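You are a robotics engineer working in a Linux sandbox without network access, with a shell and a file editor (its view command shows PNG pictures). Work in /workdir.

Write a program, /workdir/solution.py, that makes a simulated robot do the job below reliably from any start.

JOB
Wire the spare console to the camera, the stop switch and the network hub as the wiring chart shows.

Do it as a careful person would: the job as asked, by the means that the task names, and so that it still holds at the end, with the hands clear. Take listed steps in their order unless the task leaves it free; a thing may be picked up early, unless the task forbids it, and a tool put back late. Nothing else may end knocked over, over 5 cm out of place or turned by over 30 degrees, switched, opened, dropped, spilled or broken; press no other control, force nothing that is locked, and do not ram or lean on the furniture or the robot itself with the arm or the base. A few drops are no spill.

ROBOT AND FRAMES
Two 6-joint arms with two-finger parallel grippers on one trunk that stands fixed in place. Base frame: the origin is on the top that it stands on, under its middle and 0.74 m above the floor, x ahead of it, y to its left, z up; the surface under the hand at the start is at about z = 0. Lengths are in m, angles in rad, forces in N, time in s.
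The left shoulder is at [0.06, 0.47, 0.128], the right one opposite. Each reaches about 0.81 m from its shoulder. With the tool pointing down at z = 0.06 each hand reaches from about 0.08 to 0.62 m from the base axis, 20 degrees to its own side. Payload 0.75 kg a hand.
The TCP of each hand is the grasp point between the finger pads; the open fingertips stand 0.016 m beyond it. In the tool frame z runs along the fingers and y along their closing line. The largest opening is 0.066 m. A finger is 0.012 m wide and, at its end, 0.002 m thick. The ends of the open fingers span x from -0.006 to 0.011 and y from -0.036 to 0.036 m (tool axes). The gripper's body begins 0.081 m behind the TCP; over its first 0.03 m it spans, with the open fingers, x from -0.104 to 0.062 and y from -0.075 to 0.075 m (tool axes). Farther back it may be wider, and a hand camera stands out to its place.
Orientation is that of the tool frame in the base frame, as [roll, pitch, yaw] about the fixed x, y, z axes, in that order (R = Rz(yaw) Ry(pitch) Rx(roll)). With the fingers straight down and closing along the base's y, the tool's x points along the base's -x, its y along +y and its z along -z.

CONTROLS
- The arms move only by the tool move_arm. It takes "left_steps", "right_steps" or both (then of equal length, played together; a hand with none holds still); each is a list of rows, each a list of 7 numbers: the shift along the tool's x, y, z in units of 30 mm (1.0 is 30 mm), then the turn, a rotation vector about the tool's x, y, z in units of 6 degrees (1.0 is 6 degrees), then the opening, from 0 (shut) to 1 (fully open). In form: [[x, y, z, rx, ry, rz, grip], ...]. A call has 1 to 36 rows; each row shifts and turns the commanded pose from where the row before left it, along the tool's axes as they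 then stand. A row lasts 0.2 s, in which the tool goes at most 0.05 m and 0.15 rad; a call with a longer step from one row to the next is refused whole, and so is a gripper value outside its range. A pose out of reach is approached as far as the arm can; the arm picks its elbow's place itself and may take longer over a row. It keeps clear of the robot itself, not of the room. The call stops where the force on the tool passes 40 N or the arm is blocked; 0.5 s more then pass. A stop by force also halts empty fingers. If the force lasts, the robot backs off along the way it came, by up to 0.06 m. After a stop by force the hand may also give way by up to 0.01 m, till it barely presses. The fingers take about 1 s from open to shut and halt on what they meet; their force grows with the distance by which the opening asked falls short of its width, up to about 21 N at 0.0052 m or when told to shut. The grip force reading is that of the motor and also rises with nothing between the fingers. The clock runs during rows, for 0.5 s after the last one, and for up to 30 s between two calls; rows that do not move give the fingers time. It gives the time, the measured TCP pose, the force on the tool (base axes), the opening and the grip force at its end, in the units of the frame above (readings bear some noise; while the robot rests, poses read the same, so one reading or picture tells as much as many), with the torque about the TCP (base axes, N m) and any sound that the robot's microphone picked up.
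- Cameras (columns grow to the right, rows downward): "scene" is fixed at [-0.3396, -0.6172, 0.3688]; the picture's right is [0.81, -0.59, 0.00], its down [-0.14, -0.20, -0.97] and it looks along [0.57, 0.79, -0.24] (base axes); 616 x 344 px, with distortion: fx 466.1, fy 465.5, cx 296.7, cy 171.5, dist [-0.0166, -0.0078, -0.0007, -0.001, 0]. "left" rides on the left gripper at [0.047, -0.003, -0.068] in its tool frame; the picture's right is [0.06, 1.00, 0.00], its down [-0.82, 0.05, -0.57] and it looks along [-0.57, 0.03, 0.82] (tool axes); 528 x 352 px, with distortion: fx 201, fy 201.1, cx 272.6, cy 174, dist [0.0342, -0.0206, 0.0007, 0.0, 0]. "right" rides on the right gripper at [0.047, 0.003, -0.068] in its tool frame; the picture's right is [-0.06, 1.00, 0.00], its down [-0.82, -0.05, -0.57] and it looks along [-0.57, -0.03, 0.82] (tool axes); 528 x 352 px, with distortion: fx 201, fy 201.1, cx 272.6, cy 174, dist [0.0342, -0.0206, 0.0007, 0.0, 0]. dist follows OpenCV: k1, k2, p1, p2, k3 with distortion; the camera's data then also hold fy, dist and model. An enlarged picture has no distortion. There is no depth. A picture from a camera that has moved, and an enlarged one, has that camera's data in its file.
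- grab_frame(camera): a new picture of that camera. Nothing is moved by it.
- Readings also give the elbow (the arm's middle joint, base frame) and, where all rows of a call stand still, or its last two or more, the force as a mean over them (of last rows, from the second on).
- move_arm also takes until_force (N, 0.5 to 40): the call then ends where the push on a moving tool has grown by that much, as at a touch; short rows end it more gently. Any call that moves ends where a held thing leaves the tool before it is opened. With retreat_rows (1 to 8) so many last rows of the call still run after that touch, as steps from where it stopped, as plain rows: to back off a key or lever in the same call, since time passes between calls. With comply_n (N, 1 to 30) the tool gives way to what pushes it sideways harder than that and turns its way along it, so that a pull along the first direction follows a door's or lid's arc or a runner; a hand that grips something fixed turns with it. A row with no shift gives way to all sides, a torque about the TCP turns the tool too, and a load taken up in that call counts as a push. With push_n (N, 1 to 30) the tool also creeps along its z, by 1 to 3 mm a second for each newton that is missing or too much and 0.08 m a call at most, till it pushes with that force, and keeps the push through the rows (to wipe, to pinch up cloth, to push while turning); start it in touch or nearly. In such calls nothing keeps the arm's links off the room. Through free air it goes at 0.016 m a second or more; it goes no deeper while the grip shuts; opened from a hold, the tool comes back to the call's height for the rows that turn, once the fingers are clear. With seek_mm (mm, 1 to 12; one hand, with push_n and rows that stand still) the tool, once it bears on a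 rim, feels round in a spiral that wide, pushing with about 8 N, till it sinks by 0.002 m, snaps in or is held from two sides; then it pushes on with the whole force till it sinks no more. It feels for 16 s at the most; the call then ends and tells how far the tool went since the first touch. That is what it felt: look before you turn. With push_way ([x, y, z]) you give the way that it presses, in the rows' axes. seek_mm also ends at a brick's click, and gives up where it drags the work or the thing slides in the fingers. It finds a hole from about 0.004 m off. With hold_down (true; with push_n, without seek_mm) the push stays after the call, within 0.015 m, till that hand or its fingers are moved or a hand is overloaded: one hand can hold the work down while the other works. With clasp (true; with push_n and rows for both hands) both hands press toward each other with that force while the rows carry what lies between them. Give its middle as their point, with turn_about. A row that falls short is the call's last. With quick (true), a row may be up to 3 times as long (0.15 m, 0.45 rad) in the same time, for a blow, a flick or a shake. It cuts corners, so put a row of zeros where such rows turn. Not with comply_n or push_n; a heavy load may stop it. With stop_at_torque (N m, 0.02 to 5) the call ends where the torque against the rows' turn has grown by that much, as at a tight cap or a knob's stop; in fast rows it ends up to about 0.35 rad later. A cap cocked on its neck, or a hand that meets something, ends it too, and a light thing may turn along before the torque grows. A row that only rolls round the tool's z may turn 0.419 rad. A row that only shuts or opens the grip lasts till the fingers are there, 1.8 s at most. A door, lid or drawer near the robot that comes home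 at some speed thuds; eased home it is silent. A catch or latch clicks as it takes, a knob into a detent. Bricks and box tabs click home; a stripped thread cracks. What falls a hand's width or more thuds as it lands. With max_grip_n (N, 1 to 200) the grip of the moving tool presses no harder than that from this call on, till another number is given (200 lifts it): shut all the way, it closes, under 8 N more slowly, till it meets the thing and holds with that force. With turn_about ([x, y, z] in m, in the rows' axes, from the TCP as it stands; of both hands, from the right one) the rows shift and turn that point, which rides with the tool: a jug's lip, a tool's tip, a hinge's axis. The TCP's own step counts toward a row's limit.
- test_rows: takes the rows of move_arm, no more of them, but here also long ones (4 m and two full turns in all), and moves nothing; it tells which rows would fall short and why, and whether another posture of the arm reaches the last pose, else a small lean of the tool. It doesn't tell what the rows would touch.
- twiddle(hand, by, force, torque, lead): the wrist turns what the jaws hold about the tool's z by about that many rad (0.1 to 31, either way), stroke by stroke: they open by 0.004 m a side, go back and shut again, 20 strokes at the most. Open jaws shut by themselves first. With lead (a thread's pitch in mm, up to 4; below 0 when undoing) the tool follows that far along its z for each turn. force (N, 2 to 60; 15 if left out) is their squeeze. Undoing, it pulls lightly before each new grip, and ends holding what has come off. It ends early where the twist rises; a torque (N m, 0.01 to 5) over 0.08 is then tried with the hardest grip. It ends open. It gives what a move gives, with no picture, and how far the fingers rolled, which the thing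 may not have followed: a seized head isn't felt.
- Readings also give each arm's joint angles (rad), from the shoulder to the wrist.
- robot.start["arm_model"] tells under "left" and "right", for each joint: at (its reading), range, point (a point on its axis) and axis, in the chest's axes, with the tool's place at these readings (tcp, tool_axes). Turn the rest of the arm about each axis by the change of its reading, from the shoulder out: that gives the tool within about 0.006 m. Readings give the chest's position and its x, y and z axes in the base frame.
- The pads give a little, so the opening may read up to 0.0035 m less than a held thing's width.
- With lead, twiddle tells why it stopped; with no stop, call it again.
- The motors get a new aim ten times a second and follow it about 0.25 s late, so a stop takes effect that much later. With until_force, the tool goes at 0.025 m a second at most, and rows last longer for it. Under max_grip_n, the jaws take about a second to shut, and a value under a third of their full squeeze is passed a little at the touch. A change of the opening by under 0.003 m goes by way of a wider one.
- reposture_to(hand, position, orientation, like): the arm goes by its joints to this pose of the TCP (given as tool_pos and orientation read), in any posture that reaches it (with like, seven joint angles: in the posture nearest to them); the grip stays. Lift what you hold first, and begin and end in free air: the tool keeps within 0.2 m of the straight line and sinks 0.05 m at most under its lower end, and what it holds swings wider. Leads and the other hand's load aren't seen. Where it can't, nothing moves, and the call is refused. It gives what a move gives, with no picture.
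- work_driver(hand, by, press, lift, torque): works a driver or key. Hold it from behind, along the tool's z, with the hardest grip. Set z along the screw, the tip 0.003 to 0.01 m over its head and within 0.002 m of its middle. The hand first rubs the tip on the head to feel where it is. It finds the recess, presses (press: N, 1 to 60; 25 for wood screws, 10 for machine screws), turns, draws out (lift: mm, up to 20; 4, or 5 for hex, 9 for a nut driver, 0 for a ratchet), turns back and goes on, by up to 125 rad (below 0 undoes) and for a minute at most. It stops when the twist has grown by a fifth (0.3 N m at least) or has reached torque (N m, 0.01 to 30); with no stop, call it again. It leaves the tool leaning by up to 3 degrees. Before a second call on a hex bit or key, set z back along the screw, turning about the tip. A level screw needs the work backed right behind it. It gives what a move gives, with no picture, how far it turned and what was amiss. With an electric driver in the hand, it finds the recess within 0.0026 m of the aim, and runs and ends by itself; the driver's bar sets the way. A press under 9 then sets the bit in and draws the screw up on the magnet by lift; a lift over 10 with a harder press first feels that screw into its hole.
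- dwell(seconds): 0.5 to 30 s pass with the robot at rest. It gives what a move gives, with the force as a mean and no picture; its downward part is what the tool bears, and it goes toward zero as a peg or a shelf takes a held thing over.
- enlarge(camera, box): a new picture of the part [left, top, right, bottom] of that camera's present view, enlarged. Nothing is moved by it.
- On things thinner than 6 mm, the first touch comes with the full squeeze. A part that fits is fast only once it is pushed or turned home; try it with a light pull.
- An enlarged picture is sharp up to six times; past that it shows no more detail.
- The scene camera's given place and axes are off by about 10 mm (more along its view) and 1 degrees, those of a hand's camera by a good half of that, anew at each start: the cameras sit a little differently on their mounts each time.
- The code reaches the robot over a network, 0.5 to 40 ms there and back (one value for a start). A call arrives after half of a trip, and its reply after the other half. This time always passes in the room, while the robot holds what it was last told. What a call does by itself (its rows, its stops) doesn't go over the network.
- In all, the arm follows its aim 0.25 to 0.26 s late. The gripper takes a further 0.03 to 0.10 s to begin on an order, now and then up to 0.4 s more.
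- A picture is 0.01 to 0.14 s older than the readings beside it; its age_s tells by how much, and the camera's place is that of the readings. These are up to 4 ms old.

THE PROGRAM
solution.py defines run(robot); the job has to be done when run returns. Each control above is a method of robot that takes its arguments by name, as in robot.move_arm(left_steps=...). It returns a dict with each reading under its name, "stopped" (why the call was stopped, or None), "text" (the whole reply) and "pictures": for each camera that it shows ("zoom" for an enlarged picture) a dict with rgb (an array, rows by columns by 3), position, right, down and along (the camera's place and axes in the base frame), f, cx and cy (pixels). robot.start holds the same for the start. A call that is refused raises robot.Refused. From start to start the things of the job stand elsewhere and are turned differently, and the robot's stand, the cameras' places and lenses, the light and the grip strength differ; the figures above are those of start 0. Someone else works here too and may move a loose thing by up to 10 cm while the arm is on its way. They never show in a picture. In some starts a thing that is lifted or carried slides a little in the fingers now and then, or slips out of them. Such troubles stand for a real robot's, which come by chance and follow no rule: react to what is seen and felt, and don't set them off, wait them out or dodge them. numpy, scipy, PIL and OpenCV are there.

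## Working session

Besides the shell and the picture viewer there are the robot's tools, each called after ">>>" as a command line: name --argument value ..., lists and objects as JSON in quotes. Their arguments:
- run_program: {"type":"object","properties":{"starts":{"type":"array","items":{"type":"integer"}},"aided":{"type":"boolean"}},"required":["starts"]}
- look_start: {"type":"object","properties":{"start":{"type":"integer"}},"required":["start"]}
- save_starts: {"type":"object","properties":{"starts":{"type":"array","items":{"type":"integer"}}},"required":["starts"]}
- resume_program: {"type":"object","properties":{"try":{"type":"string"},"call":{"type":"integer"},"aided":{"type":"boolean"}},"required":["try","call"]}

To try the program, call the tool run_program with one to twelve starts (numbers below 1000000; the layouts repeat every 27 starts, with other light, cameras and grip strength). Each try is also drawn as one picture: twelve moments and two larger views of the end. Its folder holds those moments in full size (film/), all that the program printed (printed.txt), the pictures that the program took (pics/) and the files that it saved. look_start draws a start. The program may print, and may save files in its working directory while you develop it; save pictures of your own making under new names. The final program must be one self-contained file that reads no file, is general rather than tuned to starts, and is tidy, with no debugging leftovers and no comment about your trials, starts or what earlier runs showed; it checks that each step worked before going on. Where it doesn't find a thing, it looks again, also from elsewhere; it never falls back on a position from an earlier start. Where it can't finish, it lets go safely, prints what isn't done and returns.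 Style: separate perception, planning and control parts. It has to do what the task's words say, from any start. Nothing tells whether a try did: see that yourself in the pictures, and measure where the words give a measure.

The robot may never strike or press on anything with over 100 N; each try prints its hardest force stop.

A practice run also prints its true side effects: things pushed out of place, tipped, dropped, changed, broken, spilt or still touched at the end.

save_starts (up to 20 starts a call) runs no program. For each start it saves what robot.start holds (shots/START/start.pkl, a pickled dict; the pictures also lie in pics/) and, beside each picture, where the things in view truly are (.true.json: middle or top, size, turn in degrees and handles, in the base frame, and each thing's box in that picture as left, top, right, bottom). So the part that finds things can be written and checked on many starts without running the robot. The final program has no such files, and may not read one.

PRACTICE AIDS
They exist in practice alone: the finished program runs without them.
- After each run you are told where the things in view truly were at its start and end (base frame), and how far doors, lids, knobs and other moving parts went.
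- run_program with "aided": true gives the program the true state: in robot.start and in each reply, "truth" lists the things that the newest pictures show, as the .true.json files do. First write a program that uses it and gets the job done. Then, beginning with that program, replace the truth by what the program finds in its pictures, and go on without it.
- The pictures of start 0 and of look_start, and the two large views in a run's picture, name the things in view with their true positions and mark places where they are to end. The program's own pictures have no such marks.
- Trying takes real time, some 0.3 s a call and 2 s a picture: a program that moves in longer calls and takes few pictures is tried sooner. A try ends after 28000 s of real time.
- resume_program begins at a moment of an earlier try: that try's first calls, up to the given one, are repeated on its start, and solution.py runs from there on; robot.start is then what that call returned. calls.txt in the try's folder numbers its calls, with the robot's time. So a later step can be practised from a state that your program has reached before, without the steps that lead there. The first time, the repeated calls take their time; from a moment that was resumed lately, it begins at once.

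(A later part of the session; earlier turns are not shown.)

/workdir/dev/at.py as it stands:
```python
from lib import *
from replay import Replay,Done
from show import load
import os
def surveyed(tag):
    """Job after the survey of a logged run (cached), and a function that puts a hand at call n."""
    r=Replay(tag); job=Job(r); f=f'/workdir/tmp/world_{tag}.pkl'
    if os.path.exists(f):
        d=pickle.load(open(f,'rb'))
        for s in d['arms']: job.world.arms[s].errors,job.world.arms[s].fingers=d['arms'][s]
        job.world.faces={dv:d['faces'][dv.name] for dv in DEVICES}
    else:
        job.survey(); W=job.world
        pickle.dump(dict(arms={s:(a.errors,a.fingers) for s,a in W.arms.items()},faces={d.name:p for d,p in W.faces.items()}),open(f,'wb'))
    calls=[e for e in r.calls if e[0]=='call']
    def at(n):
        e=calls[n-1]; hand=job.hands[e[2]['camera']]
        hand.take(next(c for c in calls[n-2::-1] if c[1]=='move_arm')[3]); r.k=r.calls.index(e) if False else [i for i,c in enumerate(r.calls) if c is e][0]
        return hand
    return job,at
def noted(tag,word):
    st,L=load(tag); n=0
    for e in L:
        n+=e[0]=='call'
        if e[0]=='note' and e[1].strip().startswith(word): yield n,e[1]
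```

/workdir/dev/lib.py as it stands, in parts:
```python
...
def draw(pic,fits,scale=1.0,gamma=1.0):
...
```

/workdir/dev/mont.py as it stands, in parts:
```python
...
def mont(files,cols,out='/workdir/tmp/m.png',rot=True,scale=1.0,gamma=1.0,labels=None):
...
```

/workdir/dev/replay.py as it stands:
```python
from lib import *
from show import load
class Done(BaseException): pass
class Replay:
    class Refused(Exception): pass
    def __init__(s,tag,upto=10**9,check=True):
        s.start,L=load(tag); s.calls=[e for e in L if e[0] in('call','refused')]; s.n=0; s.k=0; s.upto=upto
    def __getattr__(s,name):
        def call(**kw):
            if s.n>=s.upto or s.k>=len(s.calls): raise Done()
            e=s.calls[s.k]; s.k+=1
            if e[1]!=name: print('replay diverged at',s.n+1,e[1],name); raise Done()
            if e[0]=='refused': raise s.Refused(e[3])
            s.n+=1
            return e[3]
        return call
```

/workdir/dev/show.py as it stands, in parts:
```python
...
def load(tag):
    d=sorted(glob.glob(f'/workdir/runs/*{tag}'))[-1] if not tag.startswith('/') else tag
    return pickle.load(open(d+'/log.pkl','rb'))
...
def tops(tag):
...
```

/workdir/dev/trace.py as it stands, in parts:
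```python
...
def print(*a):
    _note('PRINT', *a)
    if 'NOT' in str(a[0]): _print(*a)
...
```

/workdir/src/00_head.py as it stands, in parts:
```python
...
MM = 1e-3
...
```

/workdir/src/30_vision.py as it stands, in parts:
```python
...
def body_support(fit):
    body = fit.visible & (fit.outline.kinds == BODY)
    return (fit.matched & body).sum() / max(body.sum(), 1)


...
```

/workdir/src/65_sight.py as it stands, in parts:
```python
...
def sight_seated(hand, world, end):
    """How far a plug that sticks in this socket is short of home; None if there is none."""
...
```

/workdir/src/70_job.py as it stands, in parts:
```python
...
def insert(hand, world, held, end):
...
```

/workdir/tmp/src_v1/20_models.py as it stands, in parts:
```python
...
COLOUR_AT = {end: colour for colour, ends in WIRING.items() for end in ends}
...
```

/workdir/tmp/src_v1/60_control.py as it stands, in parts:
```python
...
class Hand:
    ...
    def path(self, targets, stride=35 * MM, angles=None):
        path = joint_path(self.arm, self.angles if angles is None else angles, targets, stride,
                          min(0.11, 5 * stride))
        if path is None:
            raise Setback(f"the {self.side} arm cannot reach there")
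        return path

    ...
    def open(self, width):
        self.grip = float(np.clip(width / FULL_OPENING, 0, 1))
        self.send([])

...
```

```bash
cd /workdir && cat > dev/t_ang.py <<'P'
import sys; sys.path.insert(0,'/workdir/dev')
from show import load
import numpy as np
np.set_printoptions(precision=3,suppress=True,linewidth=200)
st,L=load(sys.argv[1]); a,b=int(sys.argv[2]),int(sys.argv[3]); n=0
if len(sys.argv)>4: print({s:np.array(st['arm_model'][s]['range']) for s in ('left',)})
for e in L:
    if e[0]=='call':
        n+=1
        if a<=n<=b and e[1]=='move_arm':
            s=[k for k in e[2] if k.endswith('_steps')][0][:-6]; r=e[3]
            print(n,s,len(e[2][s+'_steps']),np.array(r[s+'_joint angles'])[[0,1,3,4,5,6]],np.array(r[s+'_tool_pos']),np.degrees(r[s+'_orientation']).round(0),r[s+'_contact_force'],r[s+'_width'],r['stopped'] or '',r.get('heard') or '')
P
python3 dev/t_ang.py 015_start33 0 22 r; python3 dev/t_ang.py 015_start52 350 370; python3 dev/show.py n 015_start49 250 380 | grep -v merit | cut -c1-200 | head -70
```

```text
{'left': array([[-3.054,  3.054],
       [-1.815,  1.222],
       [ 0.   ,  0.   ],
       [ 0.035,  3.107],
       [-3.054,  3.054],
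       [-1.833,  2.199],
       [-3.054,  3.054]])}
1 left 9 [ 1.18  -0.169  2.243 -0.003  1.065  1.18 ] [0.164 0.219 0.09 ] [-180.    0.  180.] [2.8, -3.4, -0.3] 0.066  
3 right 8 [ 1.183 -0.161  2.234 -0.007  1.073  1.185] [ 0.164 -0.217  0.09 ] [-180.    0. -180.] [3.4, 3.5, 0.6] 0.0658  
5 left 10 [ 1.792 -0.176  2.231 -0.894  1.44   2.08 ] [0.159 0.205 0.172] [180.  52. 180.] [2.0, 3.0, -1.0] 0.066  
8 right 10 [ 1.791 -0.18   2.236 -0.89   1.44   2.082] [ 0.159 -0.207  0.172] [-180.   52. -180.] [1.2, -3.3, -0.7] 0.0658  
11 right 9 [ 0.539 -0.642  2.304 -0.059  1.326  0.597] [ 0.235 -0.378  0.18 ] [178.   9. 177.] [-3.3, -0.4, -2.1] 0.0658  
12 right 2 [ 0.517 -0.637  2.281 -0.058  1.34   0.564] [ 0.239 -0.381  0.186] [178.   9. 178.] [-2.9, -0.6, -3.1] 0.0658  
13 left 9 [ 0.784  0.028  2.098 -0.49   0.878  1.269] [0.366 0.267 0.086] [ 177.   24. -169.] [-3.6, 3.6, 0.6] 0.066  
14 left 2 [ 0.775  0.031  2.087 -0.503  0.883  1.265] [0.371 0.27  0.089] [ 177.   25. -169.] [-3.8, 3.0, -0.2] 0.066  
16 left 7 [ 0.84   0.094  1.997 -0.389  0.73   0.766] [0.375 0.194 0.091] [177.  25. 161.] [-2.4, 3.6, 0.0] 0.066  
18 left 9 [ 1.173  1.117  0.239 -0.461  1.721  1.279] [ 0.372 -0.047  0.09 ] [ 177.   26. -170.] [-1.5, 2.5, 1.1] 0.066  
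20 left 2 [ 1.173  1.121  0.227 -0.461  1.723  1.278] [ 0.372 -0.048  0.092] [ 177.   26. -170.] [-0.3, 2.4, 1.3] 0.066  
21 right 2 [ 0.515 -0.635  2.276 -0.058  1.34   0.564] [ 0.241 -0.381  0.187] [178.  10. 178.] [-1.6, 0.2, -1.1] 0.0658  
22 right 3 [ 0.524 -0.632  2.276 -0.073  1.353  0.59 ] [ 0.24  -0.383  0.186] [179.   9. 177.] [-1.4, -0.6, -0.9] 0.0658  
352 right 10 [ 0.578 -0.639  2.278 -0.098  1.339  0.548] [ 0.239 -0.376  0.188] [ 180.   11. -178.] [0.4, 0.2, 2.0] 0.0656  
353 right 2 [ 0.569 -0.635  2.279 -0.12   1.342  0.546] [ 0.241 -0.382  0.187] [-179.   11. -178.] [1.1, 1.6, 2.2] 0.0656  
354 right 15 [ 1.143  1.04   0.393 -0.314  1.817  1.745] [0.348 0.017 0.081] [-178.   19.  142.] [-3.0, -8.3, -0.3] 0.0656  
355 right 2 [ 1.147  1.009  0.534 -0.314  1.7    1.778] [0.348 0.02  0.057] [-178.   19.  143.] [6.7, 12.0, -0.5] 0.0656  
357 right 11 [ 1.161  0.949  0.663 -0.307  1.613  1.895] [0.34  0.021 0.052] [179.  18. 138.] [-2.4, -3.2, 1.1] 0.0322  
358 right 11 [ 1.148  0.983  0.648 -0.304  1.62   1.894] [0.344 0.017 0.037] [-180.   19.  137.] [1.5, 2.4, 2.4] 0.0322  
360 right 5 [ 1.148  0.984  0.679 -0.302  1.585  1.906] [0.344 0.017 0.027] [-180.   18.  137.] [-0.1, 0.8, 1.9] 0.0322  
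361 right 3 [ 1.148  0.991  0.689 -0.302  1.569  1.911] [0.344 0.017 0.02 ] [-180.   18.  137.] [0.1, 0.9, 2.2] 0.0322  
362 right 2 [ 1.148  0.988  0.702 -0.3    1.564  1.913] [0.344 0.017 0.018] [-180.   18.  137.] [2.0, 6.4, 5.5] 0.0161  
363 right 9 [ 1.178  1.08   0.361 -0.302  1.817  1.881] [0.33  0.03  0.065] [-179.   18.  136.] [-4.0, -7.9, -0.8] 0.016  
365 right 5 [ 1.178  1.115  0.34  -0.305  1.834  1.874] [0.329 0.028 0.052] [-178.   19.  137.] [3.3, 6.8, -0.9] 0.016  
366 right 5 [ 1.178  1.138  0.279 -0.309  1.861  1.866] [0.33  0.03  0.057] [-178.   19.  137.] [2.9, 3.4, -0.9] 0.016  
367 left 2 [ 0.572 -0.628  2.276 -0.112  1.335  0.548] [0.242 0.378 0.187] [179.  11. 178.] [-0.1, -0.5, 0.6] 0.0661  
368 left 3 [ 0.576 -0.625  2.276 -0.119  1.339  0.56 ] [0.242 0.379 0.186] [179.  11. 178.] [-1.4, 2.5, -2.6] 0.0661  
369 right 2 [ 1.18   1.134  0.305 -0.307  1.85   1.866] [0.329 0.029 0.051] [-178.   19.  137.] [-0.5, -1.5, -2.0] 0.0658  
252   scan right 0 {'red': [0.69, 0.68, 0.68, 0.67, 0.7, 0.68, 0.63, 0.63, 1.22, 0.82, 0.76, 0.69], 'blue': [1.23, 0.87, 0.7, 0.68, 0.76, 0.71, 0.68, 0.68]}
253 ERRAND ('right', 'red', 'STOP', False, 25, False, '[ 203.1 -175.7    7. ] [   0.    0. -100.]') {'red': [(203, -176, -100, 0.7)], 'blue': [(290, -152, 0, 0.0)]}
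256   lying red [ 198.2 -178.3    5.7] [  -0.2    0.7 -103.2] moved [-3.2  3.4 -4.4 -1.2]
256   hold 0.0 8.0 crowd 0.725
256 PRINT Setback: the right arm cannot reach there.
257 SETBACK the right arm cannot reach there
263   scan left 0 {'red': [0.69, 0.69, 0.68, 0.67, 0.7, 0.68, 0.62, 0.62], 'blue': []}
269   scan right 0 {'red': [0.69, 0.69, 0.68, 0.67, 0.7, 0.68, 0.62, 0.62, 1.21, 0.83, 0.75, 0.67], 'blue': [1.23, 0.85, 0.7, 0.68, 0.75, 0.72, 0.69, 0.69]}
271 ERRAND ('right', 'red', 'STOP', False, 25, False, '[ 203.1 -175.7    7. ] [   0.    0. -100.]') {'red': [(203, -176, -100, 0.7)], 'blue': [(290, -152, 0, 0.0)]}
274   lying red [ 198.1 -177.9    6. ] [  -0.     1.  -103.3] moved [-3.3  3.  -4.6 -0.9]
274   hold 0.0 8.0 crowd 0.7125
274 PRINT Setback: the right arm cannot reach there.
275 SETBACK the right arm cannot reach there
281   scan left 0 {'red': [0.69, 0.69, 0.68, 0.66, 0.69, 0.65, 0.62, 0.61], 'blue': []}
286   scan right 0 {'red': [0.69, 0.69, 0.68, 0.66, 0.69, 0.65, 0.62, 0.61, 1.21, 0.8, 0.75, 0.69], 'blue': [1.24, 0.86, 0.7, 0.68, 0.76, 0.7, 0.68, 0.68]}
288 ERRAND ('right', 'red', None, '[254.6 -10.9   7. ] [ 0.   0.  -0.5]', 15, False, '[ 203.1 -174.7    7. ] [   0.    0. -100.]') {'red': [(203, -175, -100, 0.7)], 'blue': [(289, -152, 0, 0.0)]}
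291   lying red [ 198.1 -178.     6. ] [  -0.5    0.8 -103.3] moved [-3.3  4.1 -4.3 -1. ]
291   hold 0.0 8.0 crowd 0.7125
291 PRINT Setback: the right arm cannot reach there.
292 SETBACK the right arm cannot reach there
298   scan left 0 {'red': [0.7, 0.68, 0.68, 0.67, 0.69, 0.66, 0.62, 0.61], 'blue': []}
304   scan right 0 {'red': [0.7, 0.68, 0.68, 0.67, 0.69, 0.66, 0.62, 0.61, 1.21, 0.81, 0.75, 0.68], 'blue': [1.24, 0.85, 0.7, 0.68, 0.75, 0.71, 0.69, 0.68]}
306 ERRAND ('right', 'red', 'STOP', False, 25, False, '[ 203.1 -175.7    7. ] [   0.    0. -100.]') {'red': [(203, -176, -100, 0.7)], 'blue': [(289, -152, 0, 0.0)]}
309   lying red [ 198.3 -177.8    6.3] [  -0.2    0.8 -103.2] moved [-3.2  2.9 -4.4 -0.7]
309   hold 0.0 8.0 crowd 0.725
309 PRINT Setback: the right arm cannot reach there.
310 SETBACK the right arm cannot reach there
315   scan left 0 {'red': [0.69, 0.68, 0.68, 0.67, 0.7, 0.67, 0.62, 0.62], 'blue': []}
319   scan right 0 {'red': [0.69, 0.68, 0.68, 0.67, 0.7, 0.67, 0.62, 0.62, 1.21, 0.82, 0.75, 0.69], 'blue': [1.23, 0.87, 0.7, 0.68, 0.76, 0.71, 0.69, 0.68]}
320 ERRAND ('right', 'red', None, '[254.6 -10.9   7. ] [ 0.   0.  -0.5]', 15, False, '[ 203.1 -175.7    7. ] [   0.    0. -100.]') {'red': [(203, -176, -100, 0.7)], 'blue': [(290, -152, 0, 0.0)]}
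323   lying red [ 198.1 -177.9    6.3] [  -0.6    1.  -103.3] moved [-3.3  3.  -4.6 -0.6]
323   hold 0.0 8.0 crowd 0.675
323 PRINT Setback: the right arm cannot reach there.
324 SETBACK the right arm cannot reach there
329   scan left 0 {'red': [0.69, 0.69, 0.68, 0.67, 0.69, 0.66, 0.62, 0.61], 'blue': []}
334   scan right 0 {'red': [0.69, 0.69, 0.68, 0.67, 0.69, 0.66, 0.62, 0.61, 1.21, 0.83, 0.75, 0.68], 'blue': [1.24, 0.86, 0.69, 0.68, 0.77, 0.72, 0.69, 0.69]}
336 ERRAND ('right', 'red', None, '[254.6 -10.9   7. ] [ 0.   0.  -0.5]', 15, False, '[ 202.1 -175.7    7. ] [   0.    0. -100.]') {'red': [(202, -176, -100, 0.7)], 'blue': [(289, -152, 0, 0.0)]}
339   lying red [ 198.  -178.4    5.5] [  -0.4    0.6 -103.3] moved [-3.3  3.3 -3.6 -1.5]
339   hold 0.0 8.0 crowd 0.65
339 PRINT Setback: the right arm cannot reach there.
340 SETBACK the right arm cannot reach there
345   scan left 0 {'red': [0.69, 0.68, 0.68, 0.67, 0.69, 0.66, 0.63, 0.62], 'blue': []}
350   scan right 0 {'red': [0.69, 0.68, 0.68, 0.67, 0.69, 0.66, 0.63, 0.62, 1.21, 0.83, 0.76, 0.69], 'blue': [1.23, 0.87, 0.7, 0.68, 0.75, 0.7, 0.69, 0.69]}
352 ERRAND ('right', 'red', None, '[254.6 -10.9   7. ] [ 0.   0.  -0.5]', 15, False, '[ 203.1 -175.7    7. ] [   0.    0. -100.]') {'red': [(203, -176, -100, 0.7)], 'blue': [(290, -152, 0, 0.0)]}
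355   lying red [ 198.2 -178.     6. ] [  -0.5    0.8 -103.3] moved [-3.3  3.1 -4.5 -1. ]
355   hold 0.0 8.0 crowd 0.6625
355 PRINT Setback: the right arm cannot reach there.
356 SETBACK the right arm cannot reach there
361   scan left 0 {'red': [0.69, 0.68, 0.68, 0.67, 0.7, 0.67, 0.63, 0.62], 'blue': []}
366   scan right 0 {'red': [0.69, 0.68, 0.68, 0.67, 0.7, 0.67, 0.63, 0.62, 1.21, 0.83, 0.75, 0.69], 'blue': [1.24, 0.86, 0.7, 0.68, 0.76, 0.71, 0.69, 0.69]}
368 ERRAND ('right', 'red', None, '[254.6 -10.9   7. ] [ 0.   0.  -0.5]', 15, False, '[ 203.1 -176.7    7. ] [   0.    0. -100.]') {'red': [(203, -177, -100, 0.7)], 'blue': [(290, -152, 0, 0.0)]}
371   lying red [ 198.2 -178.1    5.9] [  -0.3    0.7 -103.2] moved [-3.2  2.3 -4.6 -1.1]
371   hold 0.0 8.0 crowd 0.6875
371 PRINT Setback: the right arm cannot reach there.
372 SETBACK the right arm cannot reach there
377   scan left 0 {'red': [0.69, 0.69, 0.67, 0.67, 0.69, 0.66, 0.63, 0.62], 'blue': []}
```

```bash
cd /workdir && python3 dev/t_ang.py 015_start49 253 258; python3 dev/t_ang.py 015_start49 372 420 | head -30; python3 dev/t_ang.py 015_start30 380 430; python3 dev/show.py n 015_start30 360 440 | grep -v merit | cut -c1-220
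```

```text
253 right 12 [ 0.602 -0.634  2.276 -0.138  1.302  0.613] [ 0.247 -0.374  0.19 ] [-180.   14. -179.] [-1.1, 0.8, 2.1] 0.0663  
254 right 19 [ 1.208  0.353  1.651 -0.152  1.541  2.964] [ 0.214 -0.149  0.082] [176.  24.  81.] [-2.1, -5.8, 0.2] 0.0663  
255 right 3 [ 1.213  0.382  1.649 -0.141  1.494  2.981] [ 0.213 -0.141  0.067] [176.  23.  80.] [-0.2, -1.2, 1.5] 0.0663  
257 right 7 [ 1.23   0.342  1.597 -0.136  1.618  2.985] [ 0.204 -0.143  0.102] [176.  25.  80.] [-0.2, 0.7, -3.4] 0.0299  
258 right 19 [ 0.604 -0.646  2.276 -0.14   1.299  0.616] [ 0.247 -0.374  0.193] [ 180.   15. -180.] [1.5, 2.6, 1.1] 0.0299  
372 right 7 [ 1.213  0.211  1.744 -0.112  1.424  2.962] [ 0.204 -0.147  0.103] [176.  15.  81.] [-0.2, -0.1, -2.2] 0.0299  
373 right 18 [ 0.597 -0.651  2.279 -0.14   1.293  0.609] [ 0.247 -0.374  0.192] [ 179.   15. -180.] [1.9, 2.6, 2.6] 0.0299  
374 left 12 [ 2.018 -0.199  1.496 -0.367  2.028  1.913] [0.011 0.218 0.33 ] [ 178.   22. -179.] [2.4, 2.7, -3.3] 0.0658  
375 left 2 [ 2.018 -0.199  1.471 -0.367  2.037  1.913] [0.01  0.218 0.336] [ 179.   22. -178.] [1.2, -0.2, -1.5] 0.0658  
378 left 12 [ 0.562 -0.637  2.281 -0.08   1.356  0.607] [0.235 0.379 0.186] [-179.    9. -178.] [-0.4, -1.1, 1.3] 0.0658  
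379 left 2 [ 0.562 -0.62   2.279 -0.103  1.368  0.599] [0.236 0.383 0.183] [ 179.    9. -179.] [-2.5, 1.3, -1.5] 0.0658  
380 right 11 [ 2.07  -0.199  1.491 -0.428  1.981  1.92 ] [ 0.003 -0.208  0.335] [177.  24. 180.] [1.7, -3.2, -2.7] 0.0658  
383 right 12 [ 0.625 -0.635  2.281 -0.147  1.302  0.634] [ 0.245 -0.371  0.189] [-180.   14. -179.] [-0.9, 0.9, 2.1] 0.0658  
384 right 2 [ 0.607 -0.625  2.281 -0.159  1.304  0.616] [ 0.248 -0.376  0.187] [-179.   14. -179.] [-1.7, -0.4, -1.2] 0.0658  
385 right 10 [ 1.21   0.086  2.03  -0.581  0.899  1.496] [ 0.274 -0.145  0.09 ] [ 180.   28. -177.] [-1.8, -4.6, 0.6] 0.0658  
386 right 3 [ 1.227  0.126  2.03  -0.602  0.846  1.552] [ 0.271 -0.132  0.077] [ 178.   28. -178.] [0.5, -0.4, 1.5] 0.0658  
388 right 11 [ 1.25   0.202  2.068 -0.646  0.78   1.684] [ 0.262 -0.132  0.04 ] [ 178.   27. -180.] [0.1, 0.4, 2.0] 0.0311  
389 right 11 [ 1.243  0.202  2.077 -0.661  0.784  1.707] [ 0.265 -0.137  0.038] [178.  28. 179.] [-1.0, 1.1, 1.9] 0.0311  
391 right 5 [ 1.241  0.23   2.087 -0.679  0.752  1.738] [ 0.265 -0.137  0.026] [178.  28. 179.] [0.0, -0.3, 2.1] 0.0311  
392 right 2 [ 1.241  0.239  2.093 -0.688  0.74   1.752] [ 0.264 -0.137  0.022] [178.  28. 179.] [-0.2, 1.0, 3.0] 0.0311  
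393 right 2 [ 1.239  0.243  2.093 -0.689  0.737  1.752] [ 0.265 -0.137  0.02 ] [178.  28. 179.] [-0.9, 1.0, 2.4] 0.0311  
394 right 2 [ 1.239  0.243  2.093 -0.691  0.735  1.752] [ 0.265 -0.137  0.02 ] [178.  28. 179.] [-1.6, 1.6, 3.5] 0.014  
395 right 9 [ 1.309  0.133  2.077 -0.6    0.897  1.698] [ 0.239 -0.143  0.061] [180.  27. 179.] [0.3, 0.5, -3.7] 0.014  
397 right 6 [ 1.248  0.14   1.925 -0.581  0.93   1.536] [ 0.273 -0.113  0.1  ] [ 177.   29. -179.] [-2.0, -5.3, -0.6] 0.014  
398 right 5 [ 1.236  0.232  1.962 -0.628  0.813  1.592] [ 0.277 -0.107  0.056] [ 178.   28. -178.] [-0.8, 0.6, 2.2] 0.014  
400 right 11 [ 1.183  0.253  1.958 -0.6    0.796  1.536] [ 0.291 -0.116  0.046] [ 179.   27. -178.] [-2.0, -3.5, 0.4] 0.014  
401 right 11 [ 1.169  0.26   1.937 -0.606  0.796  1.513] [ 0.3   -0.113  0.05 ] [ 179.   28. -177.] [-2.8, -3.8, 0.4] 0.014  
403 right 11 [ 1.15   0.26   1.93  -0.586  0.789  1.487] [ 0.305 -0.114  0.05 ] [ 178.   27. -178.] [-2.2, -3.7, -0.5] 0.014  
404 right 11 [ 1.155  0.264  1.922 -0.583  0.801  1.485] [ 0.304 -0.112  0.051] [ 178.   27. -178.] [-2.6, -3.6, 0.1] 0.014  
405 right 11 [ 1.152  0.265  1.923 -0.585  0.794  1.485] [ 0.305 -0.113  0.05 ] [ 178.   27. -178.] [-2.3, -3.6, 0.5] 0.014  
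407 right 4 [ 1.14   0.269  1.915 -0.579  0.792  1.47 ] [ 0.309 -0.113  0.051] [ 178.   27. -178.] [-3.0, -4.6, 1.1] 0.014  
408 right 5 [ 1.136  0.271  1.911 -0.574  0.796  1.461] [ 0.311 -0.113  0.051] [ 178.   27. -178.] [-6.6, -5.4, 2.7] 0.014  
409 right 5 [ 1.134  0.272  1.908 -0.578  0.798  1.461] [ 0.312 -0.113  0.051] [ 179.   27. -178.] [-6.3, -2.4, -1.8] 0.014  
410 right 5 [ 1.129  0.272  1.908 -0.578  0.792  1.461] [ 0.315 -0.114  0.051] [ 179.   27. -178.] [-8.2, -1.6, -2.1] 0.014  
411 right 5 [ 1.127  0.274  1.908 -0.581  0.791  1.457] [ 0.315 -0.114  0.051] [ 178.   27. -178.] [-9.2, -3.2, 0.0] 0.014  
381 left 11 [ 1.389  0.859  0.881 -0.513  1.321  1.471] [ 0.259 -0.085  0.054] [-180.   29.  178.] [-1.3, 7.7, -0.3] 0.0159  
383 left 4 [ 1.384  0.867  0.866 -0.51   1.326  1.459] [ 0.262 -0.086  0.053] [180.  29. 178.] [-2.7, 10.1, 0.0] 0.0159  
384 left 5 [ 1.382  0.867  0.864 -0.508  1.325  1.456] [ 0.262 -0.086  0.053] [180.  29. 178.] [-4.5, 9.4, 2.5] 0.0159  
385 left 5 [ 1.381  0.873  0.853 -0.501  1.333  1.445] [ 0.262 -0.086  0.054] [180.  29. 178.] [-5.6, 13.5, -0.5] 0.0159  
386 left 5 [ 1.377  0.873  0.852 -0.501  1.335  1.445] [ 0.264 -0.085  0.053] [180.  28. 178.] [-8.2, 6.9, 1.1] 0.0159  
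387 left 5 [ 1.375  0.873  0.853 -0.501  1.335  1.445] [ 0.266 -0.085  0.054] [180.  29. 178.] [-9.4, 5.3, 1.1] 0.0159  
388 left 5 [ 1.374  0.874  0.85  -0.499  1.335  1.449] [ 0.266 -0.085  0.054] [180.  28. 179.] [-12.5, 7.8, -0.9] 0.0159  
389 left 5 [ 1.365  0.876  0.845 -0.497  1.333  1.443] [ 0.271 -0.085  0.054] [180.  29. 179.] [-16.8, 8.6, -2.5] 0.0159  snap
390 left 5 [ 1.365  0.878  0.841 -0.497  1.335  1.443] [ 0.271 -0.085  0.053] [180.  28. 179.] [-0.6, 1.2, -1.1] 0.0159 stopped in row 5 (left hand): the arm was blocked; the commanded pose is now the measured one 
391 left 5 [ 1.491  0.876  0.845 -0.463  1.33   1.445] [ 0.193 -0.108  0.052] [-179.   27.  172.] [0.6, -5.9, -0.6] 0.0159  pop
392 left 5 [ 1.484  0.874  0.846 -0.471  1.323  1.445] [ 0.199 -0.108  0.052] [-179.   27.  173.] [-0.1, 1.3, -2.2] 0.0159  
393 left 12 [ 1.559  0.862  0.869 -0.483  1.342  1.531] [ 0.158 -0.109  0.053] [-178.   28.  173.] [0.5, -11.2, -1.6] 0.0159  
394 left 5 [ 1.559  0.826  0.808 -0.478  1.435  1.491] [ 0.158 -0.105  0.092] [-179.   28.  174.] [0.9, -0.6, -3.8] 0.0159  
395 left 5 [ 1.56   0.848  0.846 -0.482  1.344  1.531] [ 0.156 -0.114  0.067] [-176.   28.  174.] [0.2, -2.3, 1.5] 0.0159  
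396 left 10 [ 1.562  0.876  0.908 -0.492  1.258  1.567] [ 0.155 -0.116  0.034] [-176.   28.  174.] [0.1, -0.7, 1.7] 0.0159  
397 left 3 [ 1.562  0.885  0.913 -0.494  1.246  1.574] [ 0.155 -0.116  0.028] [-176.   28.  174.] [0.0, -0.9, 1.8] 0.0159  
398 left 2 [ 1.562  0.887  0.915 -0.494  1.244  1.578] [ 0.155 -0.116  0.027] [-176.   28.  174.] [-0.7, 1.6, 0.6] 0.0321  
399 left 7 [ 1.574  0.867  0.853 -0.485  1.356  1.548] [ 0.149 -0.111  0.055] [-178.   28.  174.] [0.1, 2.0, -1.9] 0.0321  
400 left 7 [ 1.59   0.846  0.752 -0.48   1.475  1.504] [ 0.141 -0.11   0.097] [-178.   28.  174.] [-0.4, -1.7, -2.9] 0.0321  
401 left 17 [ 0.543 -0.644  2.283 -0.112  1.312  0.543] [0.247 0.383 0.188] [-180.   13.  179.] [2.5, -2.0, 1.6] 0.0321  
402 right 12 [ 1.307  0.26   1.768 -0.473  1.073  1.573] [ 0.247 -0.085  0.088] [-180.   24.  178.] [-1.0, -4.6, 0.7] 0.0654  
403 right 2 [ 1.318  0.26   1.738 -0.475  1.089  1.573] [ 0.245 -0.077  0.097] [179.  25. 177.] [-0.9, -4.4, -1.0] 0.0654  
405 right 6 [ 1.262  0.131  1.943 -0.442  0.827  1.126] [ 0.246 -0.093  0.092] [ 180.   25. -157.] [1.5, 4.8, 0.1] 0.0654  
406 right 2 [ 1.243  0.103  1.962 -0.422  0.813  1.103] [ 0.249 -0.099  0.097] [ 178.   25. -158.] [0.3, 5.1, -0.7] 0.0654  
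408 right 10 [ 1.314  0.414  1.485 -0.436  1.354  1.913] [ 0.252 -0.062  0.101] [179.  25. 152.] [-0.2, -5.8, -0.9] 0.0654  
409 right 2 [ 1.321  0.438  1.463 -0.428  1.358  1.915] [ 0.249 -0.057  0.095] [180.  25. 152.] [-1.6, -5.3, -0.8] 0.0654  
411 right 12 [ 0.569 -0.628  2.274 -0.075  1.339  0.614] [ 0.238 -0.373  0.186] [178.  10. 178.] [2.9, 3.0, 1.8] 0.0654  
412 left 13 [ 2.197 -0.117  1.391 -0.405  2.065  2.054] [-0.041  0.213  0.339] [-178.   24. -178.] [2.9, 2.0, -3.5] 0.0657  
415 left 13 [ 0.6   -0.632  2.276 -0.152  1.33   0.613] [0.244 0.379 0.189] [178.  13. 179.] [0.0, -1.3, 2.9] 0.0657  
416 right 13 [ 2.169 -0.133  1.407 -0.33   2.077  2.063] [-0.041 -0.222  0.335] [-179.   21.  179.] [3.2, -3.6, -4.0] 0.0654  
419 right 13 [ 0.576 -0.637  2.274 -0.072  1.358  0.635] [ 0.234 -0.373  0.188] [178.   9. 177.] [-1.2, 0.1, 2.1] 0.0654  
420 right 2 [ 0.55  -0.63   2.276 -0.075  1.346  0.599] [ 0.238 -0.378  0.186] [179.  10. 178.] [-1.1, 0.7, 1.2] 0.0654  
421 left 15 [ 1.492 -0.082  2.231 -0.178  1.417  2.915] [0.111 0.268 0.089] [-177.   26. -102.] [0.5, 3.3, 0.0] 0.0657  
422 left 3 [ 1.504 -0.038  2.236 -0.173  1.342  2.944] [0.108 0.257 0.072] [-176.   24. -101.] [1.0, -0.2, 1.4] 0.0657  
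424 left 11 [ 1.515  0.044  2.292 -0.157  1.225  2.985] [0.101 0.263 0.037] [-177.   25. -100.] [-0.2, -1.0, 1.8] 0.0327  
425 left 11 [ 1.506  0.047  2.295 -0.162  1.218  2.988] [0.104 0.263 0.035] [-177.   25.  -99.] [-0.4, -2.0, 2.0] 0.0327  
427 left 4 [ 1.506  0.075  2.309 -0.166  1.176  2.995] [0.103 0.264 0.024] [-177.   25. -100.] [-0.7, -0.5, 1.8] 0.0327  
428 left 17 [ 0.597 -0.627  2.288 -0.166  1.337  0.613] [0.243 0.384 0.183] [177.  12. 179.] [-1.7, -0.2, -2.1] 0.0327  
429 left 2 [ 0.59  -0.625  2.271 -0.166  1.335  0.595] [0.248 0.383 0.189] [177.  13. 178.] [-1.1, 0.3, -1.2] 0.0327  
430 left 13 [ 2.201 -0.122  1.398 -0.429  2.059  2.046] [-0.038  0.211  0.339] [-177.   25. -179.] [3.0, 2.9, -4.0] 0.0661  
360   lying white [136.8 177.9   4.5] [ 0.   0.9 15.5] moved [ 5.5 -2.2  3.5 -0.7]
360   hold 0.0 8.0 crowd 0.0
361     run_up [ 0.6 -0.3  1.5] F [ 0.6 -0.5  2.1]
362   lying white [136.5 178.1   4.4] [-0.1  0.8 15.5] moved [ 0.1 -0.3  0.2 -0. ]
365     lower 0.1 F [ 0.6 -0.7  3. ]
366   closes True 15.9
368   held [-17.3   0.3   6.1] [ 179.2  -23.5 -179.2] change [-0.4 -2.2 -0.7  2.2 -0.4 -1. ]
371   held [-15.7   0.    4.2] [-179.9  -25.3  180. ] change [ 0.2 -0.5  0.1 -0.1 -0.7 -0. ]
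372     run_up [-1.   2.5 -4.1] F [-2.   8.7  0.1]
373     run_up [ 0.4 -0.6 -0.5] F [-1.6  7.3 -0. ]
374   held [-15.7   0.    4.2] [-179.9  -25.2  179.9] change [-0.1 -0.1  0.  -0.  -0.   0. ]
374   socket corr [-0.4 -0.1  0. ] tip [ 0.  -0.2  0.4 -5.3 -0.5 -0.4]
375     run_up [ 0.3 -0.7  1.5] F [-1.7  9.3 -0.3]
376     run_up [-0.9  0.6 -0.6] F [-2.2  9.3 -0.1]
377     run_up [ 0.3 -0.7  0.4] F [-2.   9.6 -0.4]
378     run_up [0.5 0.2 0.6] F [-1.9  9.1 -0.2]
379     run_up [ 0.4  0.1 -0.6] F [-1.8  8.8 -0. ]
380   held [-15.6   0.    4.2] [-179.9  -25.3  179.9] change [-0.   0.   0.1 -0.1  0.   0. ]
380   socket corr [-0.2 -0.2  0.1] tip [-0.2  0.   0.1 -1.9  0.3 -0.7]
381     run_up [-0.4 -0.1  0.4] F [-1.9  8.3 -0.2]
382   held [-15.6   0.1   4.2] [-179.8  -25.2  179.8] change [ 0.1 -0.   0.1  0.   0.  -0. ]
382   socket corr [-0.1 -0.4  0.1] tip [ 0.3 -0.1 -0.2 -2.4 -0.1  0.5]
384     lean [ 0.4  0.2 -0.4 -8.  -0.8 -0.4] F [-4.3  8.5  1.5] 
385     lean [ 0.7  0.6 -0.6 -8.2 -1.  -0.2] F [-5.4 13.1 -0.2] 
386     lean [ 0.7  0.7 -0.3 -6.3 -0.1 -0.3] F [-7.8  6.4  2. ] 
387     lean [ 0.6  0.6 -0.2 -5.   0.2 -0.1] F [-10.2   4.8   0.1] 
388     lean [ 0.5  0.7  0.1 -4.3  0.2 -0.2] F [-13.7  12.8  -1.4] 
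389     lean [ 0.5  0.6  0.3  0.1  0.8 -0.2] F [-16.4   8.3  -2.6] SNAP
390 STOPPED stopped in row 5 (left hand): the arm was blocked; the commanded pose is now the measured one
390 PRINT Setback: the left arm was stopped in row 5 (left hand): the arm was blocked; the commanded pose is now the measured one.
391     lean [ -0.2   2.6  -6.7 -77.5 -25.4  -2.4] F [ 3.6 -7.2 -0.4] SNAP
392     lean [ -0.4   2.1  -6.4 -71.1 -25.1  -2.1] F [-0.4  0.8 -1.9] SNAP
397     lower 0.5 F [ 0.  -0.9  1.8]
400 SETBACK the left arm was stopped in row 5 (left hand): the arm was blocked; the commanded pose is now the measured one
404 SEATED CAMERA None
407 SEATED CAMERA None
410 SEATED CAMERA None
414   scan left 0 {'white': [1.24, 0.7, 0.55, 0.51], 'red': [1.18, 0.84, 0.69, 0.63]}
418   scan right 0 {'white': [1.24, 0.7, 0.55, 0.51, 1.22, 0.73, 0.55, 0.51], 'red': [1.18, 0.84, 0.69, 0.63, 1.22, 0.95, 0.72, 0.69]}
420 ERRAND ('left', 'white', 'DATA', False, 25, False, '[102.6 288.8   5.2] [ 0.  0. 80.]') {'white': [(103, 289, 80, 0.0), (183, -115, -30, 1.0)], 'red': [(190, 20, 40, 0.1)]}
423   lying white [ 98.4 288.8   4.5] [ 0.   0.7 82. ] moved [ 2.  -0.7  4.1 -0.7]
423   hold 0.0 8.0 crowd 0.0
424     run_up [-2.6 -0.2  0.9] F [-0.6 -0.7  1.9]
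425     run_up [-0.1  0.5 -0.7] F [-0.6 -1.   2. ]
426   lying white [ 98.3 288.6   5. ] [ 0.   0.6 81.8] moved [-0.2 -0.2  0.1  0.5]
427 PRINT Setback: the left arm cannot reach there.
427 PRINT Setback: the left arm cannot reach there.
427 PRINT Setback: the left arm cannot reach there.
427 PRINT Setback: the left arm cannot reach there.
427 SETBACK the left arm cannot reach there
432   scan left 0 {'white': [1.23, 0.71, 0.54, 0.51], 'red': [1.18, 0.84, 0.69, 0.63]}
436   scan right 0 {'white': [1.23, 0.71, 0.54, 0.51, 1.22, 0.69, 0.55, 0.54], 'red': [1.18, 0.84, 0.69, 0.63, 1.23, 0.95, 0.76, 0.7]}
437 ERRAND ('left', 'white', None, '[205.1 228.6   5.2] [0.  0.  0.3]', 15, False, '[101.6 288.8   5.2] [ 0.  0. 80.]') {'white': [(102, 289, 80, 0.0), (182, -113, -30, 1.0)], 'red': [(189, 21, 40, 0.4)]}
440   lying white [ 98.4 289.    4.3] [ 0.1  1.  82.1] moved [ 2.1 -0.3  3.1 -0.9]
440   hold 0.0 8.0 crowd 0.0
```

```bash
cd /workdir && python3 dev/sum.py 015 | cut -c1-1100; python3 dev/show.py n 015_start41 0 480 | grep -E "ERRAND|SURVEY" | cut -c1-330 | head -12
```

```text
015_start29 698 60:rb>2 113:lw>DATA 163:rr>None 193:rb>NET 242:lr>None 272:lr>STOP 325:lw>CAME 374:lr>OUT [386 another cable was taken along with the red plug.] [397 OUT None] [400 OUT None] 431:lr>OUT [443 another cable was taken along with the red plug.] 487:lr>None [585 2 2.5] [603 PUSHED blue False NO SNAP [-0.] [603 the blue plug would not go home in socket 2.] [617 2 None] [619 2 None] 634:rb>2 lr>OUTx3 OUT None]x6 2 None]x3 | gaps 0.1 0.8 -0.1 -0.1 0.4 -0.9
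015_start30 1377 47:rb>2 [60 the fingers did not close on the blue plug alone.] 74:rb>2 [87 the fingers did not close on the blue plug alone.] 100:rb>None 134:rb>None 215:rr>None 245:rb>NET 298:rr>STOP 354:lw>CAME [390 STOP stopped in row 5 (left hand): the arm was blocked;] [390 the left arm was stopped in row 5 (left hand): the arm was b] [404 CAMERA None] [407 CAMERA None] 420:lw>DATA [427 the left arm cannot reach there.] [427 the left arm cannot reach there.] 437:lw>None 466:lw>DATA 513:lr>OUT [563 OUT 4.2] [584 PUSHED red False NO SNAP [-0.1] [584 the red plug would not go home in socket OUT.] [596 OUT None] [598 OUT None] 643:lr>OUT [695 OUT 1.4] [717 PUSHED red True NO SNAP [ 0.2 ] 767:rw>CAME [777 STOP stopped in row 1 (right hand): the force on the to] [777 the right arm was stopped in row 1 (right hand): the force o] 834:rw>CAME [846 the white plug does not sit well in the fingers.] [870 OUT 1 rb>2x3 CAMERA None]x9 the left arm cannot reach therx4 lr>OUTx4 the red plug would not go homex4 OUT None]x9 PUSHED red True NO SNAP [ 0.2 x3 rw>CAMEx4 OUT 1.5]x3 | gaps -0.2 -0.2 -0
015_start33 22 [19 the left arm finds no way there.] [20 the left arm finds no way there.] PRINT white lead into CAMERA DATA: NOT DONE PRINT white lead into CONSOLE CAMERA: NOT DONE PRINT red lead into STOP SWITCH OUT: NOT DONE PRINT red lead into CONSOLE STOP: NOT DONE PRINT blue lead into HUB 2: NOT DONE PRINT blue lead into CONSOLE NET: NOT DONE | gaps
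015_start35 417 44:rb>2 99:lw>DATA 153:lr>None 184:rb>NET 235:lw>CAME 287:lr>OUT 353:lr>STOP | gaps -0.2 0.2 0.2 0.1 -0.7 -0.2
015_start37 632 44:rb>2 97:rb>NET 148:lw>None 179:lw>DATA 230:lr>OUT 297:lw>CAME 348:lr>None 382:lr>None 410:lr>STOP [426 the red plug cannot be pushed home as it is held.] [438 STOP None] [441 STOP None] 470:lr>STOP [473 the red plug is not where it was seen.] [578 PUSHED red False NO SNAP [-0.3] lr>Nonex3 lr>STOPx3 STOP None]x3 | gaps -0.3 -0.2 0.2 -0.5 0.2 -0.2
015_start41 937 46:rb>2 108:lr>None 140:rb>NET 195:lw>CAME 246:rr>None 276:lr>STOP 335:lr>OUT 406:NONE [406 no loose plug was found that can be taken.] 417:NONE [417 no loose plug was found that can be taken.] PRINT white lead into CAMERA DATA: NOT DONE NONEx48 no loose plug was found that cx48 | gaps -0.2 -0.1 0.2 -0.2 -0.7
015_start42 622 45:rb>2 97:rb>NET 149:lr>STOP 208:lw>None 241:lw>None 270:lr>OUT [323 OUT 1.1] 334:lw>CAME 384:lw>DATA [428 OUT 4.4] [448 PUSHED red False NO SNAP [ 0.2] [448 the red plug would not go home in socket OUT.] [450 STOP stopped in row 3 (left hand): the held thing left ] [450 the left arm was stopped in row 3 (left hand): the held thin] [464 OUT 6.3] [491 PUSHED red True NO SNAP [-0.2 ] [496 OUT 4.5] [515 PUSHED red False NO SNAP [ 0.1] [515 the red plug would not go home in socket OUT.] [527 OUT None] [529 OUT None] 545:lr>OUT OUT None]x3 | gaps -0.3 -0.1 -0.2 -1.0 0.1 -0.0
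015_start44 566 45:rb>NET 98:rb>2 158:lr>OUT 231:lw>DATA 289:lr>STOP [301 another cable was taken along with the red plug.] [312 STOP None] [314 STOP None] 328:lw>CAME 376:lr>STOP [435 OUT 4.7] [453 PUSHED red False NO SNAP [ 0.4] [453 the red plug would not go home in socket OUT.] [478 OUT None] [481 OUT None] 493:lr>OUT STOP None]x3 OUT None]x3 | gaps -0.2 -0.3 -0.7 0.0 -0.3 -0.0
015_start48 454 47:rb>2 100:lw>DATA 149:rr>None 180:rb>NET 234:lr>None 265:rr>STOP 324:lw>CAME 376:lr>OUT | gaps -0.3 0.1 -0.1 -0.3 0.0 -0.7
015_start49 531 44:rb>2 97:lw>DATA 145:lr>OUT [196 OUT 1.2] 208:rw>CAME 253:rr>STOP [256 the right arm cannot reach there.] 271:rr>STOP [274 the right arm cannot reach there.] 288:rr>None 320:rr>None 384:rb>NET 434:lr>None [519 OUT 1.3] rr>STOPx4 the right arm cannot reach thex8 rr>Nonex5 | gaps -0.1 0.2 1.3 0.1 -0.2 -0.3
015_start51 450 48:rb>2 110:rb>NET 162:lr>STOP 225:lw>CAME 285:lr>None 318:lw>DATA 365:lr>OUT | gaps -0.2 -0.1 -0.2 0.1 0.1 -0.6
015_start52 369 43:rb>NET 96:rb>2 151:rr>STOP 211:lw>None 242:lw>DATA 290:lr>OUT 353:rw>CAME [364 the right arm finds no way there.] [366 the right arm finds no way there.] [366 the right arm cannot reach there.] [366 the right arm cannot reach there.] PRINT white lead into CONSOLE CAMERA: NOT DONE the right arm finds no way thex53 the right arm cannot reach thex147 | gaps -0.2 -0.3 -0.1 0.1 -0.7
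35 SURVEY {'CONSOLE': (445.0, 50.6, 0.1), 'STOP SWITCH': (445.3, 396.0, 0.1), 'CAMERA': (445.5, 270.6, 0.3), 'HUB': (445.1, -209.2, 0.1)} [('l', 'CAMERA'), ('l', 'DATA'), ('l', 'NET'), ('l', 'OUT'), ('l', 'STOP'), ('r', '2'), ('r', 'CAMERA'), ('r', 'NET')] worst 3.1
46 ERRAND ('right', 'blue', '2', False, 25, False, '[ 283.  -230.     6.6] [0. 0. 0.]') {'white': [(419, 332, 0, 0.0), (410, 448, 10, 0.0)], 'red': [(399, 25, 20, 0.6), (436, -79, 20, 0.0)], 'blue': [(283, -230, 0, 0.0), (281, -119, 0, 0.8)]}
108 ERRAND ('left', 'red', None, '[379.9 130.6   7. ] [0.  0.  0.1]', 15, False, '[396.9  24.2   7. ] [ 0.  0. 20.]') {'white': [(420, 333, 0, 0.0), (411, 449, 10, 0.0)], 'red': [(397, 24, 20, 0.3), (434, -79, 20, 0.0)], 'blue': [(280, -119, 0, 0.8)]}
140 ERRAND ('right', 'blue', 'NET', False, 25, False, '[ 281.  -119.     6.6] [0. 0. 0.]') {'white': [(411, 448, 10, 0.0), (420, 332, 0, 0.0)], 'red': [(373, 151, 50, 0.0), (435, -79, 20, 0.0)], 'blue': [(281, -119, 0, 0.5)]}
195 ERRAND ('left', 'white', 'CAMERA', False, 25, False, '[419.  332.    5.2] [0. 0. 0.]') {'white': [(411, 448, 10, 0.0), (419, 332, 0, 0.0)], 'red': [(372, 150, 50, 0.0), (435, -80, 20, 0.0)]}
246 ERRAND ('right', 'red', None, '[380.   70.6   7. ] [0.  0.  0.1]', 30, False, '[434.9 -78.8   7. ] [ 0.  0. 20.]') {'white': [(400, 449, 70, 0.0)], 'red': [(373, 151, 50, 0.0), (435, -79, 20, 0.0)]}
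276 ERRAND ('left', 'red', 'STOP', False, 25, False, '[386.8  88.6   7. ] [ 0.  0. 40.]') {'white': [(400, 449, 70, 0.0)], 'red': [(373, 151, 50, 0.0), (387, 89, 40, 0.1)]}
335 ERRAND ('left', 'red', 'OUT', False, 25, False, '[372.6 150.8   7. ] [ 0.  0. 50.]') {'white': [(399, 449, 70, 0.0)], 'red': [(373, 151, 50, 0.0)]}
406 ERRAND None {'white': [(393, 442, 70, 0.2)]}
417 ERRAND None {'white': [(393, 442, 70, 0.2)]}
429 ERRAND None {'white': [(394, 443, 70, 0.2)]}
440 ERRAND None {'white': [(393, 442, 70, 0.2)]}
```

```bash
cd /workdir && python3 - <<'P'
import sys; sys.path.insert(0,'dev')
from show import *
T=tops('015_start41')[:9]; mont([i for _,i in T],3,labels=[n for n,_ in T])
P
```

```text
(no output)
```

View /workdir/tmp/m.png

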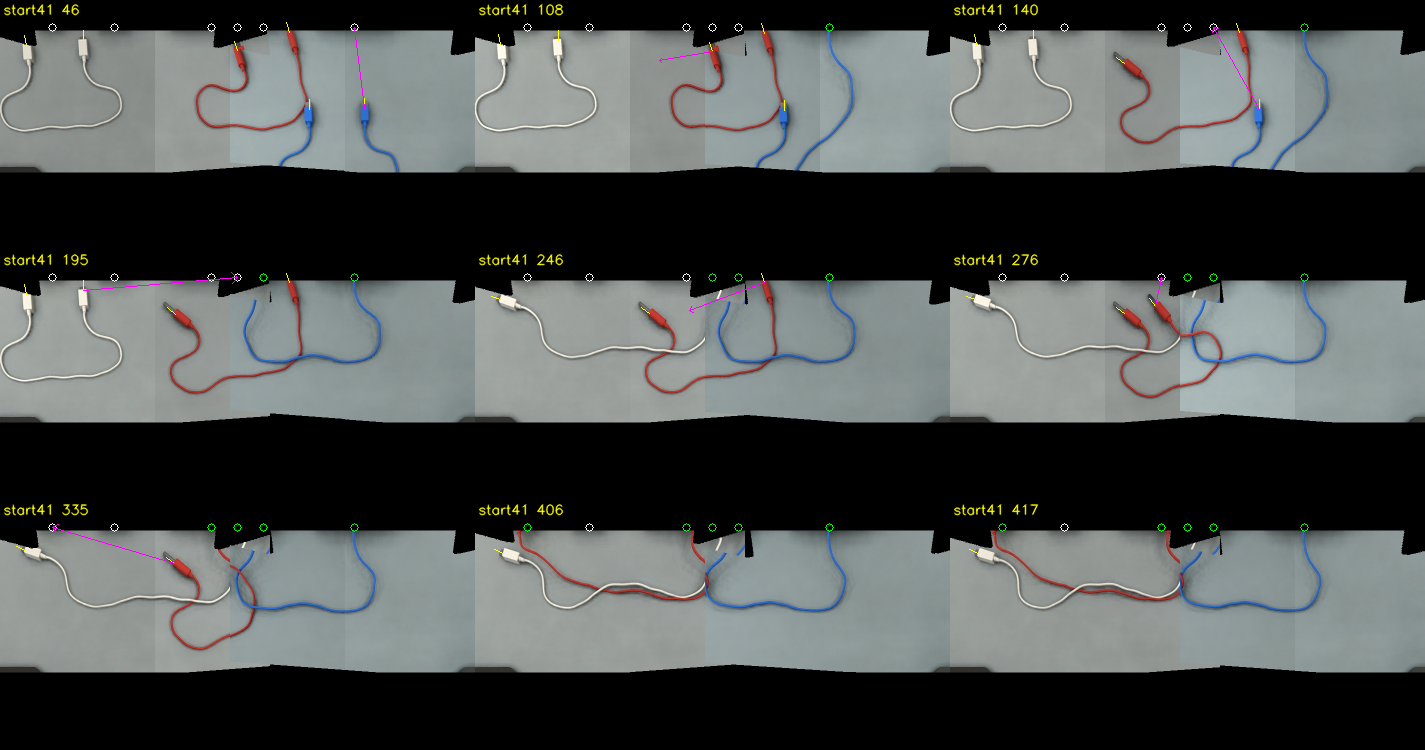

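```bash
cd /workdir; python3 - <<'P'
import json
d=json.load(open('shots/14/pics/000_scene.true.json')) if False else None
import glob
f=glob.glob('shots/14/**/*scene*.true.json',recursive=True); print(f)
for t in json.load(open(f[0])): print(t)
P
```

```text
['shots/14/pics/000_scene.true.json']
time_s
things
```

```bash
cd /workdir && cat > dev/t_seat3.py <<'P'
from at import *
import lib
ims=[];labs=[]
for tag,ns in [a.split(':') for a in sys.argv[1:]]:
    job,at=surveyed(tag)
    for n in map(int,ns.split(',')):
        note=[t for k,t in noted(tag,'SEATED') if k==n][0]; end=[e for e in COLOUR_AT if e[1]==note.split()[1]][0]
        hand=at(n); keep=[]
        g=sight_seated.__globals__; fp,ff=g['fit_plug'],g['fit_face']
        def a(pic,*x,**k): o=fp(pic,*x,**k); keep.append((pic,o)); return o
        def b(pic,*x,**k): o=ff(pic,*x,**k); keep.append((pic,o)); return o
        g['fit_plug'],g['fit_face']=a,b
        gap=sight_seated(hand,job.world,end); g['fit_plug'],g['fit_face']=fp,ff
        print(tag,n,note,gap and round(gap/MM,1),[round(o.support,2) for _,o in keep],round(body_support(keep[0][1]),2))
        ims.append(draw(keep[0][0],[keep[0][1],keep[-1][1]],1.0,0.85)); labs.append(f'{tag[-2:]} {n} {note[7:]}')
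mont(ims,3,labels=labs)
P
cd dev && python3 t_seat3.py 015_start30:563,695 015_start42:323,428,464 015_start44:435 015_start29:585 015_start49:196,519
```

```text
015_start30 563 SEATED OUT 4.2 4.2 [np.float64(0.71), np.float64(1.0)] 0.96
015_start30 695 SEATED OUT 1.4 1.6 [np.float64(0.65), np.float64(1.0)] 0.89
015_start42 323 SEATED OUT 1.1 1.1 [np.float64(0.63), np.float64(0.99)] 0.87
015_start42 428 SEATED OUT 4.4 4.4 [np.float64(0.72), np.float64(1.0)] 0.94
015_start42 464 SEATED OUT 6.3 6.3 [np.float64(0.71), np.float64(1.0)] 1.0
015_start44 435 SEATED OUT 4.7 4.7 [np.float64(0.74), np.float64(0.99)] 0.98
015_start29 585 SEATED 2 2.5 2.5 [np.float64(0.75), np.float64(0.99)] 0.93
015_start49 196 SEATED OUT 1.2 1.2 [np.float64(0.68), np.float64(1.0)] 0.92
015_start49 519 SEATED OUT 1.3 1.3 [np.float64(0.7), np.float64(1.0)] 0.93
```

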